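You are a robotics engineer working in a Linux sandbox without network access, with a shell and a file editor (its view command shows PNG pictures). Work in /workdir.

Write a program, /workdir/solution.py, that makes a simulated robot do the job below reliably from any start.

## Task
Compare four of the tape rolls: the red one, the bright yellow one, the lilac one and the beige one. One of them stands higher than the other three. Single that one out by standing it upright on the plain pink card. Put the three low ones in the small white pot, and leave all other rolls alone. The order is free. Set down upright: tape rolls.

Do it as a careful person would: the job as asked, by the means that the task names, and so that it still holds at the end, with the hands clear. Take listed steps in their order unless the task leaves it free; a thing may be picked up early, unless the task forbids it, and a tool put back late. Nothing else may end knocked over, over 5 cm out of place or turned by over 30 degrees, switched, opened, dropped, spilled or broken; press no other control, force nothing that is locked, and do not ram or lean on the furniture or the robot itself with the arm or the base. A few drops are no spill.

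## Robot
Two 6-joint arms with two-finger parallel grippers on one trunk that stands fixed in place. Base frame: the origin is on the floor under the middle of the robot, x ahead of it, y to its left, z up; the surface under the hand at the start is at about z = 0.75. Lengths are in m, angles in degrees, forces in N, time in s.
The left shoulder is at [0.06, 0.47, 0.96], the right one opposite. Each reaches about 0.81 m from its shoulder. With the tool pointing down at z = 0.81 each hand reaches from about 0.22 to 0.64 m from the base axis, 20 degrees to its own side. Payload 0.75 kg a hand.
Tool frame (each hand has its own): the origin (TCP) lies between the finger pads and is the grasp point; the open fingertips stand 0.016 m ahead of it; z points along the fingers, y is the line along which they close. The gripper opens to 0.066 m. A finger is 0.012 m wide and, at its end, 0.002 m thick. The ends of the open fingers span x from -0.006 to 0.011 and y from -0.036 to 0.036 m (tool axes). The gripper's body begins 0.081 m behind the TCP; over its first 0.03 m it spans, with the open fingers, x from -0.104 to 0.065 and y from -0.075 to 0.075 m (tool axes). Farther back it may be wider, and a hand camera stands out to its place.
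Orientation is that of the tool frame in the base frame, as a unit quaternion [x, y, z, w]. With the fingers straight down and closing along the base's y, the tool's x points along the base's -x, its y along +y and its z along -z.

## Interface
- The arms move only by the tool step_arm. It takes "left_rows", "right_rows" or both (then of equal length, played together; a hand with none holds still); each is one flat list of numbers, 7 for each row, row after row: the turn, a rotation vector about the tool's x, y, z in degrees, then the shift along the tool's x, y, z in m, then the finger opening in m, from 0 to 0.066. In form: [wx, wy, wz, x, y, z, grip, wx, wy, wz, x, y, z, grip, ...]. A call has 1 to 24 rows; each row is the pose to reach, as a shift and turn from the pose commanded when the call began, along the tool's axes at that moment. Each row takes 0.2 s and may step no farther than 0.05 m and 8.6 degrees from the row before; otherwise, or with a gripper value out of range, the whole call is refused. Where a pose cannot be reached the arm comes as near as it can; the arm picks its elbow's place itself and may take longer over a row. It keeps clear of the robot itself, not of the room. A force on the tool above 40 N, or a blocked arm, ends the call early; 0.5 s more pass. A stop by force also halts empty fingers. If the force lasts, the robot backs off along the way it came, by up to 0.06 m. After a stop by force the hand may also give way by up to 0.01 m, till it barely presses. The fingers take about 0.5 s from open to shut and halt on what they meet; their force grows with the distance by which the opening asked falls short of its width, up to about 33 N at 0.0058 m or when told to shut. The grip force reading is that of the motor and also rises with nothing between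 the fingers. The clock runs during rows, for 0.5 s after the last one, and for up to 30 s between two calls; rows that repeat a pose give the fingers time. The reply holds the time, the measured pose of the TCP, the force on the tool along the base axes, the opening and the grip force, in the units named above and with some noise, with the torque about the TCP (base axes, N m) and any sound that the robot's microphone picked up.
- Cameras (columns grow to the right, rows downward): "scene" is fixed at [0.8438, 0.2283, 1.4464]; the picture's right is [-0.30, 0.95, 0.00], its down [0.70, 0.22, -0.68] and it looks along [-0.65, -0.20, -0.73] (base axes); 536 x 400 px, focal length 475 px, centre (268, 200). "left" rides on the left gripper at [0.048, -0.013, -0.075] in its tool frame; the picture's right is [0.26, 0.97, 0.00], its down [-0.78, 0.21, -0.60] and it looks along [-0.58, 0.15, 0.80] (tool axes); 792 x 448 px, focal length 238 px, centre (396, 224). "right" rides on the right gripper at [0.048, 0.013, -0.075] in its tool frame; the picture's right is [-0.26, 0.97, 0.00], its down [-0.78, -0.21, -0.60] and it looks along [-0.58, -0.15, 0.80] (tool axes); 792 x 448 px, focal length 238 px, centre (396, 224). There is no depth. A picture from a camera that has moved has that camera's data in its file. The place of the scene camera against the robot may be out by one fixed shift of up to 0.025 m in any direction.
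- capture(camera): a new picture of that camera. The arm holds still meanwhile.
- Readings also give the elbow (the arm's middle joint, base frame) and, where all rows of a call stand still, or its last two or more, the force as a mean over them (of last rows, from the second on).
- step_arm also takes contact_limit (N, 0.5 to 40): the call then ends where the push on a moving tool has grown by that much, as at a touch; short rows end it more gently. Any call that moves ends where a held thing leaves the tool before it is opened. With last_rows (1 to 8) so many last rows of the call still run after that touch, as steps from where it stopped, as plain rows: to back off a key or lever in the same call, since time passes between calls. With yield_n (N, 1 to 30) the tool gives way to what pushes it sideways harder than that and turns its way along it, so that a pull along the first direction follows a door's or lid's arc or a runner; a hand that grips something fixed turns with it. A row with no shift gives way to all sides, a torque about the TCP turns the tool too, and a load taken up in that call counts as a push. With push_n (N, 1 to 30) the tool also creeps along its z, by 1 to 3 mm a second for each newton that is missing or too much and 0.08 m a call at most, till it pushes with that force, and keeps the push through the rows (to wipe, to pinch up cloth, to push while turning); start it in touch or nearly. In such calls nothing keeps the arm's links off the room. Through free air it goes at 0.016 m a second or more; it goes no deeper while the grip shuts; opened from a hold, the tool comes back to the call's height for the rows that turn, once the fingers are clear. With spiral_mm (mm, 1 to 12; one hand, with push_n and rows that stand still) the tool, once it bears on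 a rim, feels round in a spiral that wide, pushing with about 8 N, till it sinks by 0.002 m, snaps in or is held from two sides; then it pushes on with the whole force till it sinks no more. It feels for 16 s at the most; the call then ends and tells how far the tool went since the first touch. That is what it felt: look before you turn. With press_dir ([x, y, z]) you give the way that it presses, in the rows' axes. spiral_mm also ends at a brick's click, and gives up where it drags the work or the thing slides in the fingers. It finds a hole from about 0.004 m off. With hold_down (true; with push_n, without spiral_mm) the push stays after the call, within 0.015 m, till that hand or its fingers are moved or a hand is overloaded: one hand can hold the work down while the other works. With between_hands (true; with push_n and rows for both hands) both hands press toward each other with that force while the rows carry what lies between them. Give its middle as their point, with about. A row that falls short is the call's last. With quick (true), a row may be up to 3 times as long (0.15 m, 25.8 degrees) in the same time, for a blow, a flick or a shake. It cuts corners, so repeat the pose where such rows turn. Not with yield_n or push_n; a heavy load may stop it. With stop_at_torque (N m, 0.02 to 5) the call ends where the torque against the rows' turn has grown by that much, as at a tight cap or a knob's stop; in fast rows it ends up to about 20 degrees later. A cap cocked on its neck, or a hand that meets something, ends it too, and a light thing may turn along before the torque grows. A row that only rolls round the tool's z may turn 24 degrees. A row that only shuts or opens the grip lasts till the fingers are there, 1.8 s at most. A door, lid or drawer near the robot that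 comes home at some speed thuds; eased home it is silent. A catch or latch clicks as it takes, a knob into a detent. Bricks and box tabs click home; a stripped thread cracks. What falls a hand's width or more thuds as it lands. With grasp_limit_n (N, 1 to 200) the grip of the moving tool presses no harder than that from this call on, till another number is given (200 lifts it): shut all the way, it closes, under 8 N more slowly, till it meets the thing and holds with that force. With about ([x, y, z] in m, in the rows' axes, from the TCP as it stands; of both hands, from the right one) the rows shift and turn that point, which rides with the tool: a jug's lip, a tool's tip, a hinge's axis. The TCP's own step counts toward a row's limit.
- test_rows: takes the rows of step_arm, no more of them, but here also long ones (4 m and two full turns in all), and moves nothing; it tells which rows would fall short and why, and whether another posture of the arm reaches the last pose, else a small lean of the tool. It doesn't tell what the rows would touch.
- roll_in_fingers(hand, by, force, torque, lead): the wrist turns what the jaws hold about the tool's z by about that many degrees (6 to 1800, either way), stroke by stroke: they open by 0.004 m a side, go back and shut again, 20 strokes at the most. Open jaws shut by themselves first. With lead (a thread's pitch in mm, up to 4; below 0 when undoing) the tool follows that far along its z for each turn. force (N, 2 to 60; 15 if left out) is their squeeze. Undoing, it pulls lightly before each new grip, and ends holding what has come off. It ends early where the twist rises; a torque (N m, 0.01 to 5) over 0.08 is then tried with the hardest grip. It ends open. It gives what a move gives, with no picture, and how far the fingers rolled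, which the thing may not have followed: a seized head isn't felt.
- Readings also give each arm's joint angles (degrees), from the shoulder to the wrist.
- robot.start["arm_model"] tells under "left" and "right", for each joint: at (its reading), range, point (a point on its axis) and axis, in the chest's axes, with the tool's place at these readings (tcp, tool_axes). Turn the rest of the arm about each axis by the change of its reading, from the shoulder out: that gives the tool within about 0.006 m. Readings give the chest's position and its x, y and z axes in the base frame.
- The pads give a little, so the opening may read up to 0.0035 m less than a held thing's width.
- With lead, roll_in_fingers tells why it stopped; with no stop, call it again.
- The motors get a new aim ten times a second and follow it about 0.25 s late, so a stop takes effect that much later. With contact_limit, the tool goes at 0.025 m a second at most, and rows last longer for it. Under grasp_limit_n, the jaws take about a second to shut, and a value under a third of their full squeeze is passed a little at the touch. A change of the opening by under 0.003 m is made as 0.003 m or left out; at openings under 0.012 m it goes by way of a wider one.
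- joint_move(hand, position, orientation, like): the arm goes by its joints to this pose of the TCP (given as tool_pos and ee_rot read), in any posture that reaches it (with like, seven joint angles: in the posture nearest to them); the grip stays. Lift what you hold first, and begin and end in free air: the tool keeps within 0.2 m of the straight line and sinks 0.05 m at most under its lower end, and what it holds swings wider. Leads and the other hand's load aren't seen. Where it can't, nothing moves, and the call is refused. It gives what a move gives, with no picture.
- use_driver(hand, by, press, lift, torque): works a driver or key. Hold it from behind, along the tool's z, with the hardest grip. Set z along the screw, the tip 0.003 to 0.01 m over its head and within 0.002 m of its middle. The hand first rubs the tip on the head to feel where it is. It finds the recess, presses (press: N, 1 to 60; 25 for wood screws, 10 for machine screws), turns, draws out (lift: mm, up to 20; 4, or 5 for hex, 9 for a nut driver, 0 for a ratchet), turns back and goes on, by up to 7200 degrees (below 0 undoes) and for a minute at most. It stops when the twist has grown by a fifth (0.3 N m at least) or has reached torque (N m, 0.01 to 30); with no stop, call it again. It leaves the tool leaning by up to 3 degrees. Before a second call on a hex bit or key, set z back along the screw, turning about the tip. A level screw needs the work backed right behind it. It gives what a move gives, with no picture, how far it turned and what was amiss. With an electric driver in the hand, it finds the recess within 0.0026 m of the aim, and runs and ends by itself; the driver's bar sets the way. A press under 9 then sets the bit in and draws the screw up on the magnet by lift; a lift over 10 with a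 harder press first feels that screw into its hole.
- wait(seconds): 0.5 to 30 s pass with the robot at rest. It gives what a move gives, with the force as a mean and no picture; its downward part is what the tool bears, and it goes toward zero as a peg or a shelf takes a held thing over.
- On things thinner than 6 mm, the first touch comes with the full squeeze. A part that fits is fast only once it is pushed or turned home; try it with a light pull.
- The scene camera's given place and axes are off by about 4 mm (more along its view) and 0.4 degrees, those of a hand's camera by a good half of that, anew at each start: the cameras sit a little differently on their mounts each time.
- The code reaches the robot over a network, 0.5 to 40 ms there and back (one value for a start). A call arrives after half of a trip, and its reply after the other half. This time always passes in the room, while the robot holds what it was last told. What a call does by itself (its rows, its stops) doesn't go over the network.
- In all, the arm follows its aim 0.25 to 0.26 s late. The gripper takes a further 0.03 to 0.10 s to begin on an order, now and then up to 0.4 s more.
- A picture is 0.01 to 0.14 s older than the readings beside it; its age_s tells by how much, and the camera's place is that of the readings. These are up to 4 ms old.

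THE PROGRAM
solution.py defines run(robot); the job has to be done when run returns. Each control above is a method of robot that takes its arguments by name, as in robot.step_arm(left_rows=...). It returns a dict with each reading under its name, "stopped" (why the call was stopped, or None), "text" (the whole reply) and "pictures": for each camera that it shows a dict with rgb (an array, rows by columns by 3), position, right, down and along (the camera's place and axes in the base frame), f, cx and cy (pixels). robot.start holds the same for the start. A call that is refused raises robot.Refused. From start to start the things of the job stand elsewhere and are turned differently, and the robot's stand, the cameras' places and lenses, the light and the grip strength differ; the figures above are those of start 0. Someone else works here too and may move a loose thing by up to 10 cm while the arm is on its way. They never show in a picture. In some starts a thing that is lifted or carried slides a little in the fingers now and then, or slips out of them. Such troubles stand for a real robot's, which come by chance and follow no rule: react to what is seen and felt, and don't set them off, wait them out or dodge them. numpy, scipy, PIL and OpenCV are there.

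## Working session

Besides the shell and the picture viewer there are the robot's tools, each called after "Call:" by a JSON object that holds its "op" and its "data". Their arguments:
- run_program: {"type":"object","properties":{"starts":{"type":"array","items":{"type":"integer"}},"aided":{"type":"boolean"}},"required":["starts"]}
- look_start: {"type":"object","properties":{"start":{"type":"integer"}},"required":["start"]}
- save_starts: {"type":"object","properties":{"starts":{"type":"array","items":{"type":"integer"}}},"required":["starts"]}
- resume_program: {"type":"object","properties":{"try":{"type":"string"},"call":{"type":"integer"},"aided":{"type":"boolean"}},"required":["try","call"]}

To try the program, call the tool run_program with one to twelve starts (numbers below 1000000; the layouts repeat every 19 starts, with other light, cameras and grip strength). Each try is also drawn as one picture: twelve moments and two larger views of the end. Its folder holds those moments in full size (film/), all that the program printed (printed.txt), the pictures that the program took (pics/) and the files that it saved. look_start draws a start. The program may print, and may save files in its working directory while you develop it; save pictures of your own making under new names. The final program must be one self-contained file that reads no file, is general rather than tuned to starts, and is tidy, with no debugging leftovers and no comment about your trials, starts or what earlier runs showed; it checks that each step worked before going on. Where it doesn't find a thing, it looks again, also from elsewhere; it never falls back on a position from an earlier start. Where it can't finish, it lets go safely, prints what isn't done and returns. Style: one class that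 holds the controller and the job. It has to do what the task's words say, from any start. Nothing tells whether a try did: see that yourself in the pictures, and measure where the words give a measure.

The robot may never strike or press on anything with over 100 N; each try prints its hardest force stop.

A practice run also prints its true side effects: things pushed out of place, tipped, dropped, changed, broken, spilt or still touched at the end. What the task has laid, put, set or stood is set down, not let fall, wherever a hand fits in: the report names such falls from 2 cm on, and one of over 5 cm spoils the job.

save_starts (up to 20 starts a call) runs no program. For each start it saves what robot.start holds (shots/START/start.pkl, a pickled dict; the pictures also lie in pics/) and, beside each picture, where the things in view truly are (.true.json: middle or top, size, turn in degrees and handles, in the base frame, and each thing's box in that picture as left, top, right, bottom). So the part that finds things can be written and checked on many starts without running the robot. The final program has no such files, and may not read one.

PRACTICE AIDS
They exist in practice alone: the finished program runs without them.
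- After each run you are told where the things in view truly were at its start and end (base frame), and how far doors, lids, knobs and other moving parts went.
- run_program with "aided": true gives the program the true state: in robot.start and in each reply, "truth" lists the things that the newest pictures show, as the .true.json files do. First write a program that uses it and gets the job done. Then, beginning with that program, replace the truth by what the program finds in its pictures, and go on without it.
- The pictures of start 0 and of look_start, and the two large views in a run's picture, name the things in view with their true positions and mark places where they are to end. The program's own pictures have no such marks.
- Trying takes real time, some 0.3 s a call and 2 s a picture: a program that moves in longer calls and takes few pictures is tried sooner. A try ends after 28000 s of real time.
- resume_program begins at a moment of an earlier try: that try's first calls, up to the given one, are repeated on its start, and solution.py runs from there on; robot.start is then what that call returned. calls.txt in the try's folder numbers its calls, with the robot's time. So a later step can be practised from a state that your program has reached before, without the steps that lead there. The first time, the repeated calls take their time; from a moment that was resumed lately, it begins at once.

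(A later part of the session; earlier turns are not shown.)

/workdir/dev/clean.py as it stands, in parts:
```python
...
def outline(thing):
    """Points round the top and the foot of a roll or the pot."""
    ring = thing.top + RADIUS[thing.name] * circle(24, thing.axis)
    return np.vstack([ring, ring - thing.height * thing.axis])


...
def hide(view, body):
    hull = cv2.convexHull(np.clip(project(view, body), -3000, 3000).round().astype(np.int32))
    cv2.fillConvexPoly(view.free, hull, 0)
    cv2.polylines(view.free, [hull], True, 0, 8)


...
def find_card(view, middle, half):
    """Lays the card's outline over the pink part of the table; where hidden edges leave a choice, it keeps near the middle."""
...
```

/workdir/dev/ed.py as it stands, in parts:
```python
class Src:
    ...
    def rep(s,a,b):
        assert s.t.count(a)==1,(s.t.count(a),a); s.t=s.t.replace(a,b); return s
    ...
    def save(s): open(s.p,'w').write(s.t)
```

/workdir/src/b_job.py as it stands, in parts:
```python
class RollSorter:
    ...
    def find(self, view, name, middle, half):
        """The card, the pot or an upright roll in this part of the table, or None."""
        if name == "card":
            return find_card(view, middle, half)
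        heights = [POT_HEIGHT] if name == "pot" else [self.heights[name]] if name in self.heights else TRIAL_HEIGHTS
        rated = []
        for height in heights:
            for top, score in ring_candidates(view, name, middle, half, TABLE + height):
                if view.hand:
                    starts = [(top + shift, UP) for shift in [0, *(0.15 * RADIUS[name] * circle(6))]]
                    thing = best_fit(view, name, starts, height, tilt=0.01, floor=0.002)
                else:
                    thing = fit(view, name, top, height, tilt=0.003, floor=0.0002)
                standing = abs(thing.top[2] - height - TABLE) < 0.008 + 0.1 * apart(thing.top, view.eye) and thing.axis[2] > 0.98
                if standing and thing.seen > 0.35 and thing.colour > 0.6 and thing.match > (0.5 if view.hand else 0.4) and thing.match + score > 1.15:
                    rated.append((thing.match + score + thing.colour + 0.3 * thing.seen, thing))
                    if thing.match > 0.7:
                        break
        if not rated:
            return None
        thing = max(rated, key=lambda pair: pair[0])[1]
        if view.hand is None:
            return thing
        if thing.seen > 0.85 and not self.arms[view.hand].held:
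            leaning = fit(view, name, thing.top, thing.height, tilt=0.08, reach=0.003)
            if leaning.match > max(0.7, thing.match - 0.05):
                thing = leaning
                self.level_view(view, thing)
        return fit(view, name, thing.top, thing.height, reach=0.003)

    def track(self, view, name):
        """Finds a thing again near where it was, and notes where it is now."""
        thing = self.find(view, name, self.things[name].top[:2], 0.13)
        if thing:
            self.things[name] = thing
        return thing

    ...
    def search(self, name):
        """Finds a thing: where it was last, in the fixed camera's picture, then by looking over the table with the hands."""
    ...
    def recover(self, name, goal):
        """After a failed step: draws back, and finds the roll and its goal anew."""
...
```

```bash
cd /workdir && sed -n 331,800p src/b_job.py; cat src/z_hooks.py; cat dev/ed.py; cat dev/rep.sh
```

```text
    def track(self, view, name):
        """Finds a thing again near where it was, and notes where it is now."""
        thing = self.find(view, name, self.things[name].top[:2], 0.13)
        if thing:
            self.things[name] = thing
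        return thing

    def view_from_above(self, hand, place, back=0.0, swing=0.0, level=0.03):
        """Points the fingers at a place from above everything, or at a point this much short of it, and looks."""
        arm, yaw = self.arms[hand], self.bearing(hand, place) + swing
        aside = 0.045 * arm.held.side if arm.held else 0.0  # so that the held roll does not cover the place
        for lean in self.LEANS[self.LEANS >= (min(lean_of(arm.held), 0.5) - 0.02 if arm.held else 0)]:
            rot = attitude(yaw, lean)
            tip = place + turn([0, 0, yaw]) @ [-back, aside, 0] - rot[:, 2] * (self.CLEAR + level - place[2]) / np.cos(lean)
            pos, rot = self.raised(hand, tip - rot @ TIP, rot, self.CLEAR)
            if self.reaches(hand, pos, rot, spare=0.003):
                arm.grip = arm.grip if arm.held else OPEN
                self.travel(hand, pos, rot)
                return self.look(hand)
        raise RuntimeError(f"the {hand} hand does not reach that far")

    def looking_hand(self, place):
        """The hand that is out already, unless the place is too far for it."""
        out = [hand for hand, arm in self.arms.items() if arm.held or not arm.parked and apart(arm.shoulder, place) < 0.66]
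        return out[0] if out else self.nearest_hand(place)

    def inspect(self, name, hand=None):
        """Looks at a thing from close by; gives the view, or None where the thing is not there."""
        for _ in range(4):
            place = self.things[name].top
            view = self.view_from_above(hand or self.looking_hand(place), place)
            if not self.track(view, name):
                return None
            if apart(self.things[name].top, place) < 0.04:
                return view
        return None

    def search(self, name):
        """Finds a thing: where it was last, in the fixed camera's picture, then by looking over the table with the hands."""
        view = name in self.things and self.inspect(name)
        if view:
            return view
        for hand in self.arms:
            self.park(hand)
        for lookout in [None] + LOOKOUTS:
            view = self.view_from_above(self.nearest_hand(lookout), np.r_[lookout, TABLE], level=0.08) if lookout else self.look_at_scene()
            thing = self.find(view, name, *AREA)
            if thing:
                self.things[name] = thing
                view = self.inspect(name)
                if view:
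                    return view
        self.things.pop(name, None)
        raise RuntimeError(f"the {name} {'roll ' * (name in ROLLS)}is nowhere to be seen")

    def measure_height(self, name):
        """Measures a roll in a slanting view of its side, from other directions where that view is poor."""
        for swing in np.radians([0, 0, 40, -40, 70, -70]):
            if name not in self.things:
                self.search(name)
            place = self.things[name].top
            view = self.view_from_above(self.looking_hand(place), place, back=0.11, swing=swing)
            roll = self.track(view, name)
            if roll is None:
                self.search(name)
            elif apart(view.eye, roll.top) > 0.65 * (view.eye[2] - roll.top[2]):
                fits = [fit(view, name, roll.top, height, rise=0.01, floor=1) for height in np.linspace(*TRIAL_HEIGHTS, 4)]
                roll = max(fits, key=lambda thing: thing.match)
                if roll.match > 0.7 and roll.seen > 0.7:
                    self.things[name], self.heights[name] = roll, roll.height
                    return
        raise RuntimeError(f"the height of the {name} roll cannot be made out")

    def room(self, name):
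        """Points of the table, and how far the bare top extends round each for this roll."""
        points = grid(*AREA, TABLE)
        room = CELL * cv2.distanceTransform(np.pad(self.bare > 0.6, 1).astype(np.uint8), cv2.DIST_L2, 5)[1:-1, 1:-1]
        gaps = [apart(points, t.top) - RADIUS[t.name] - 0.02 * (t.name == "pot") for t in self.things.values() if t.name != name]
        return points[::5, ::5].reshape(-1, 3), np.min([room] + gaps, 0)[::5, ::5].ravel()

    def free_spots(self, name):
        """Bare places on the table, away from everything; first those that both hands reach best."""
        points, room = self.room(name)
        far = np.max([apart(points, arm.shoulder) for arm in self.arms.values()], 0)
        cost = np.maximum(far, 0.58) + 0.1 * far - 2 * np.minimum(room, 0.065)
        return [SimpleNamespace(name="spot", top=points[i], height=0.0) for i in np.argsort(cost) if room[i] > 0.04]

    # ----- handling rolls -----

    def check_hold(self, hand):
        arm = self.arms[hand]
        if arm.held and self.width(hand) < 0.002:
            raise RuntimeError(f"the {arm.held.name} roll is no longer in the fingers")

    def close_in(self, hand, name, hold, gaps):
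        """Comes down over a thing by stages, looking at each, and begins anew if it moves; gives the attitude."""
        arm = self.arms[hand]
        for _ in range(4):
            if not self.inspect(name, hand):
                raise RuntimeError(f"the {name} is not where it was")
            rot = self.attitude_at(hand, self.things[name], hold)
            if rot is None:
                raise RuntimeError(f"the {hand} hand no longer gets to the {name}")
            if name == "pot":
                rot = max((rot @ turn([bank * hold.side, 0, 0]) for bank in self.BANKS), key=lambda r: self.pot_entry(hold, r)[0])
            arm.grip = arm.grip if arm.held else ASTRIDE
            for gap, slack in zip(gaps, (0.012, 0.005)):
                top = self.things[name].top
                pos = top + gap * UP - rot @ (foot(hold) if arm.held else hold.top)
                if gap == gaps[0]:
                    self.travel(hand, pos, rot)
                else:
                    self.move(hand, [(pos, rot)], pace=0.012)
                found = self.track(self.look(hand), name)
                if not found or apart(found.top, top) > slack:
                    break
            else:
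                return rot
        raise RuntimeError(f"the {name} does not keep still")

    def pick(self, hand, hold):
        """Sets the fingertips astride the roll's wall, pinches it and lifts."""
        arm, name, bite = self.arms[hand], hold.name, TIP[2] - hold.top[2]
        rot = self.close_in(hand, name, hold, (bite + 0.03, bite + 0.01))
        roll = self.things[name]
        if self.move(hand, [(roll.top - rot @ hold.top, rot)], pace=0.008, learn=False)[2] > 0.005:
            raise RuntimeError(f"the fingertips did not pass the top of the {name} roll")
        self.set_grip(hand, SHUT)
        if not 0.002 < self.width(hand) < LOOSE:
            raise RuntimeError(f"the fingers have no hold on the {name} roll")
        pos, rot = self.true_pose(hand)
        hold.top[2], hold.axis, hold.source = rot[:, 2] @ (roll.top - pos), rot.T @ UP, (foot(roll), rot)
        arm.held = hold
        del self.things[name]
        self.bare[apart(grid(*AREA, TABLE), roll.top) < 0.035] = 1
        self.move(hand, [(pos + 0.02 * UP, rot)], pace=0.012)
        self.look(hand)

    def let_go(self, hand, opening):
        """Opens the fingers so far and draws them up."""
        self.arms[hand].held = None
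        self.set_grip(hand, opening)
        pos, rot = self.true_pose(hand)
        self.move(hand, [self.raised(hand, pos, rot, max(self.CLEAR, pos[2] + 0.01))], pace=0.025)

    def set_down(self, hand, target):
        """Stands the held roll on the card or on a free spot of the table."""
        held = self.arms[hand].held
        if target.name == "card":
            rot = self.close_in(hand, "card", held, (0.04,))
            place = self.things["card"].top
        else:
            place = target.top
            self.view_from_above(hand, place)
            rot, (points, room) = self.attitude_at(hand, target, held), self.room(held.name)
            if rot is None or room[apart(points, place).argmin()] < 0.028:
                raise RuntimeError("the spot for setting down is not free")
            self.travel(hand, place + 0.04 * UP - rot @ foot(held), rot)
        self.lower(hand, place, rot)

    def lower(self, hand, place, rot):
        """Lowers the held roll to the table's level, as seen where it was picked up, and lets go."""
        held = self.arms[hand].held
        place = np.r_[place[:2], held.source[0][2]]
        for gap in (0.01, -0.002):
            self.move(hand, [(place + gap * UP - rot @ foot(held), rot)], pace=0.008 + gap, learn=gap > 0)
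        self.things[held.name] = SimpleNamespace(name=held.name, top=place + held.height * UP, axis=UP, height=held.height)
        self.let_go(hand, 0.022)

    def lay_back(self, hand):
        """Stands the held roll where it was picked up."""
        held = self.arms[hand].held
        place, rot = held.source
        self.travel(hand, place + 0.04 * UP - rot @ foot(held), rot)
        self.lower(hand, place, rot)

    def pot_entry(self, hold, rot):
        """How deep the held roll's foot goes into the pot before it meets the stack or the fingers the rim, and how far off the middle."""
        hand, roll = ((points - foot(hold)) @ rot.T for points in (fingers(LOOSE, np.arange(0, 0.07, 0.001)), outline(hold)))
        shifts = np.array(list(product(np.arange(-0.009, 0.0095, 0.001), np.arange(-0.009, 0.0095, 0.001), [0])))
        shifts = shifts[apart(roll, -shifts[:, None]).max(1) < HOLE["pot"] - 0.0045]
        depths = np.where(apart(hand, -shifts[:, None]) > HOLE["pot"] - 0.003, hand[:, 2], 1).min(1)
        depths = np.minimum(depths, POT_DEPTH - sum(self.heights[name] for name in self.potted) + roll[:, 2].min())
        best = np.argmax(depths - 0.1 * apart(shifts, UP))
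        return depths[best], shifts[best]

    def put_in_pot(self, hand):
        """Lowers the held roll into the pot, onto the stack or as far as the fingers fit, and lets go."""
        held = self.arms[hand].held
        rot = self.close_in(hand, "pot", held, (0.028, 0.012))
        depth, shift = self.pot_entry(held, rot)
        rim = self.things["pot"].top + shift
        for down in np.linspace(0, depth, 4):
            if self.move(hand, [(rim - down * UP - rot @ foot(held), rot)], pace=0.008, learn=down < 0.6 * depth)[2] > 0.005 and down:
                if down < 0.02:
                    raise RuntimeError(f"the {held.name} roll does not go into the pot")
                break
        pot = fit(self.look(hand, follow=False), "pot", self.things["pot"].top, POT_HEIGHT, floor=0.003)
        if pot.match < 0.5 or apart(pot.top, self.things["pot"].top) > 0.012:
            raise RuntimeError(f"the pot is no longer round the {held.name} roll")
        self.let_go(hand, LOOSE)
        if not self.lies_in_pot(held.name):
            raise RuntimeError(f"the {held.name} roll is not to be seen in the pot")

    def lies_in_pot(self, name):
        """Looks whether this roll shows in the pot's mouth, and notes it."""
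        view, top = self.search("pot"), self.things["pot"].top
        points = grid(top[:2], HOLE["pot"], top[2])
        if share_of_colour(view, points[apart(points, top) < HOLE["pot"] - 0.002], name) > 0.035:
            self.potted.append(name)
        return name in self.potted

    def stands_on_card(self, name):
        """Looks whether the roll stands upright with its whole foot on the card."""
        view, roll = self.search(name), self.things[name]
        if apart(roll.top, self.things["card"].top) > 0.13:
            return False
        hide(view, outline(roll))
        card = self.track(view, "card")
        return bool(card) and np.all(np.abs((roll.top - card.top) @ turn([0, 0, card.yaw]))[:2] < CARD / 2 - RADIUS[name] - 0.003)

    def put_aside(self, hand):
        """Stands the held roll on the best free spot that this hand reaches."""
        held = self.arms[hand].held
        spot = next((spot for spot in self.free_spots(held.name) if self.attitude_at(hand, spot, held, spare=0.003) is not None), None)
        if spot is None:
            raise RuntimeError("there is no free spot on the table")
        self.set_down(hand, spot)

    def deliver(self, name, goal):
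        """One try at bringing a roll to its goal, by way of a free spot where one hand cannot do it alone."""
        for _ in range(4):
            hand, target = next((hand for hand, arm in self.arms.items() if arm.held), None), self.things[goal]
            if hand is None:
                hand, hold, target = self.plan(name, goal)
                self.pick(hand, hold)
            elif self.arms[hand].held.name != name or self.attitude_at(hand, target, self.arms[hand].held) is None:
                self.put_aside(hand)
                continue
            if target.name == "pot":
                return self.put_in_pot(hand)
            self.set_down(hand, target)
            if target.name == "card":
                return None
        raise RuntimeError(f"the {name} roll has not reached the {goal}")

    def recover(self, name, goal):
        """After a failed step: draws back, and finds the roll and its goal anew."""
        for hand, arm in self.arms.items():
            if not arm.parked and (arm.held is None or self.width(hand) < 0.002):
                self.let_go(hand, LOOSE if arm.held else min(arm.grip + LOOSE, OPEN))
        self.search(goal)
        if any(arm.held for arm in self.arms.values()):
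            return
        if name in self.things or goal != "pot" or not self.lies_in_pot(name):
            self.search(name)

    # ----- the job -----

    def compare(self):
        """Finds everything, measures the four rolls from close by and names the tall one."""
        for hand in self.arms:
            self.park(hand)
        scene = self.look_at_scene()
        sighted = {name: self.find(scene, name, *AREA) for name in ROLLS + ("pot", "card")}
        self.things = {name: thing for name, thing in sighted.items() if thing}
        for name in sorted(ROLLS, key=lambda n: sighted[n].top[1] if sighted[n] else 1):
            self.measure_height(name)
        self.scene_shift = np.median([self.things[n].top - sighted[n].top for n in ROLLS if sighted[n]] or [np.zeros(3)], 0) * [1, 1, 0]
        for name in ("card", "pot"):
            self.search(name)
        order = sorted(ROLLS, key=self.heights.get)
        print("Heights in mm:", ", ".join(f"{name} {1000 * self.heights[name]:.0f}" for name in order))
        if self.heights[order[-1]] - self.heights[order[-2]] < 0.005:
            raise RuntimeError("no roll stands clearly higher than the others")
        return order[-1]

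    def bring(self, name, goal):
        """Brings a roll to its goal, with new tries after mishaps; says whether it is seen there."""
        for attempt in range(7):
            self.side = -1 if attempt in (2, 5) else 1
            try:
                if attempt:
                    self.recover(name, goal)
                if name not in self.potted:
                    self.deliver(name, goal)
                if name in self.potted or goal == "card" and self.stands_on_card(name):
                    return True
            except (RuntimeError, self.robot.Refused) as trouble:
                print(f"Trouble with the {name} roll: {trouble}.")
        return False

    def withdraw(self):
        """Sets down what is still held and takes the hands away."""
        for hand, arm in self.arms.items():
            for step in [self.put_aside] * 3 + [self.lay_back]:
                if arm.held:
                    with suppress(RuntimeError, self.robot.Refused):
                        step(hand)
        for hand in list(self.arms) * 2:
            with suppress(RuntimeError, self.robot.Refused):
                self.park(hand)

    def work(self):
        try:
            tall = self.compare()
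        except (RuntimeError, self.robot.Refused) as trouble:
            print(f"Not done: no roll was moved, because {trouble}.")
        else:
            shoulder = self.arms[self.nearest_hand(self.things["pot"].top)].shoulder
            for name in sorted((n for n in ROLLS if n != tall), key=lambda n: apart(self.things[n].top, shoulder)):
                if not self.bring(name, "pot"):
                    print(f"Not done: the {name} roll is not in the pot.")
            if not self.bring(tall, "card"):
                print(f"Not done: the {tall} roll does not stand on the card.")
        self.withdraw()


def run(robot):
    RollSorter(robot).work()


# ---- development hooks ----
import pickle, time, traceback
np.set_printoptions(linewidth=250, suppress=True, precision=4)
NAMES={'beige':'wide map tape roll','card':'pink journalling card','pot':'small white pot','red':'spare red tape roll','lilac':'spare lilac tape roll','yellow':'spare mustard tape roll'}
LOG=[]; TRUTH={}
def dbg(*a):
    with open('dbg.txt','a') as f: print(*a,file=f)
LAST=[None]; _best_fit=best_fit
def best_fit(*a,**k):
    LAST[0]=_best_fit(*a,**k); return LAST[0]
class Proxy:
    def __init__(s,r): s.r=r; s.start=r.start; s.Refused=r.Refused; s.job=None; s.n=0; s.note(r.start)
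    def note(s,rep):
        for t in rep.get('truth') or []:
            n={b:a for a,b in NAMES.items()}.get(t['name'])
            if n: TRUTH[n]=t
    def __getattr__(s,k):
        def call(**a):
            rep=getattr(s.r,k)(**a); s.n+=1; s.note(rep); j=s.job
            if k=='capture':
                c=a['camera']; LOG.append(dict(cam=c,n=s.n,pic=rep['pictures'][c],truth=dict(TRUTH),state={k:v for k,v in j.state.items() if k not in('pictures','truth','text','arm_model')},
                    job=pickle.dumps({k:v for k,v in j.__dict__.items() if k not in('robot','state')}),name=' '.join(f.name for f in traceback.extract_stack()[-5:-2])))
                dbg('  PIC',len(LOG)-1,c,'call',s.n)
            elif 'sound' in rep.get('text','') or 'heard' in rep.get('text',''): dbg('  SOUND',[l for l in rep['text'].split('\n') if 'sound' in l or 'heard' in l])
            return rep
        return call
def tr(n):
    t=TRUTH.get(n)
    return '' if not t or 'centre' not in t else 'T %s %s tilt %s z %s'%(n,t['centre'],t['tilt'],t['foot_top_z'])
class Dev(RollSorter):
    cur=None
    def move(s,h,path,**k):
        try: return RollSorter.move(s,h,path,**k)
        finally:
            p,R=s.true_pose(h); a=s.arms[h]; st=s.state
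            dbg(h,'t',st['t'],'goal',path[-1][0],'err',((p-path[-1][0])*1e3).round(1),np.degrees(rotvec(R@path[-1][1].T)).round(1),'F',st[h+'_contact_force'],'w',st[h+'_width'],
                'elb',st[h+'_joint angles'][3],tr(s.cur),st['stopped'] or '')
    def set_grip(s,h,w):
        RollSorter.set_grip(s,h,w); dbg('GRIP',h,w,'->',s.width(h),'t',s.state['t'],tr(s.cur),tr('pot'))
    def find(s,v,n,m,hf):
        t0=time.time(); q=RollSorter.find(s,v,n,m,hf)
        T=TRUTH.get(n); d=''
        if q and T and 'centre' in T: d='dT %s'%((q.top-np.r_[T['centre'][:2],T['foot_top_z'][1]])*1e3).round(1)
        dbg('  find',n,'None' if not q else '%s h %.4f match %.2f seen %.2f col %.2f'%(q.top,q.height,q.match,q.seen,getattr(q,'colour',1)),d,
            'skew %s'%np.degrees(rotvec(s.skew(v.hand,s.joints(v.hand)))).round(1) if v.hand else '','cpu %.2f'%(time.time()-t0))
        return q
    def measure_held(s,v):
        RollSorter.measure_held(s,v); h=s.arms[v.hand].held; R=s.true_pose(v.hand)[1]
        dbg('  held',(h.top*1e3).round(1),'axis',np.degrees((R@h.axis)[:2]).round(1),'match %.2f col %.2f'%(LAST[0].match,LAST[0].colour),tr(h.name))
    def plan(s,n,g):
        t0=time.time(); r=RollSorter.plan(s,n,g); dbg('PLAN',n,r[0],'lean %.0f'%np.degrees(lean_of(r[1])),'side',r[1].side,r[2].name,r[2].top,'cpu %.2f'%(time.time()-t0)); return r
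    def let_go(s,h,o):
        held=s.arms[h].held
        if held:
            dbg('RELEASE',tr(held.name),tr('pot') if o==LOOSE else '', 'entry %s'%(s.pot_entry(held,s.true_pose(h)[1]),) if o==LOOSE else '')
        RollSorter.let_go(s,h,o)
    def lies_in_pot(s,n):
        r=RollSorter.lies_in_pot(s,n); dbg('INPOT',n,r,tr(n),tr('pot')); return r
    def bring(s,n,g):
        s.cur=n; dbg('=== BRING',n,g); return RollSorter.bring(s,n,g)
_print=print
def print(*a,**k):
    _print(*a,**k)
    if not k: dbg('PRINT',*a)
def run(robot):
    p=Proxy(robot); j=p.job=Dev(p)
    try: j.work()
    finally:
        for e in LOG: e['pic']=dict(e['pic'],rgb=cv2.imencode('.png',e['pic']['rgb'])[1])
        pickle.dump((dict(robot.start,pictures=None),LOG),open('log2.pkl','wb'))
class Src:
    def __init__(s,p): s.p='/workdir/src/'+p; s.t=open(s.p).read()
    def rep(s,a,b):
        assert s.t.count(a)==1,(s.t.count(a),a); s.t=s.t.replace(a,b); return s
    def between(s,start,end,new):
        assert s.t.count(start)==1,(s.t.count(start),start)
        i=s.t.index(start); j=s.t.index(end,i+1); s.t=s.t[:i]+new+s.t[j:]; return s
    def save(s): open(s.p,'w').write(s.t)
#!/bin/bash
# summary of runs with prefix $1 ; $2 = extra pattern
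cd /workdir
for d in runs/$1_start*; do echo "## $d"; grep -h "PRINT\|PLAN\|SOUND${2:+\\|$2}" $d/dbg.txt | sed 's/  */ /g;s/\[ /[/g' | cut -c1-${3:-150}; done
```

```bash
cd /workdir && cat > dev/e_final1.py <<'EOF'
from ed import Src
s=Src('b_job.py')
s.rep('''        if name == "card":
            return find_card(view, middle, half)
''','''        if name == "card":
            return find_card(view, middle, half, [outline(t) for t in self.things.values() if t.height > 0])
''')
s.rep('''        hide(view, outline(roll))
        card = self.track(view, "card")
''','''        card = self.track(view, "card")
''')
s.rep('''        for name in ("card", "pot"):
            self.search(name)
        order''','''        order''')
s.rep('''                if attempt:
                    self.recover(name, goal)
''','''                if attempt or name not in self.things:
                    self.recover(name, goal)
                elif goal not in self.inspected:
                    self.search(goal)
''')
s.save()
EOF
awk 'length>120' dev/clean.py | wc -l; awk 'length>125' dev/clean.py | wc -l; ls runs | tail -12; for d in runs/020_start*; do tail -1 $d/calls.txt | cut -c1-100; done
```

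```text
44
26
019_start19
019_start26
019_start32
019_start33
020_start100
020_start211
020_start322
020_start433
020_start544
020_start655
020_start766
020_start877
139 161.1 s joint_move
151 156.9 s joint_move
118 134.0 s joint_move
143 165.6 s joint_move
137 154.2 s joint_move
161 190.5 s joint_move
139 167.6 s joint_move
118 138.5 s joint_move
```

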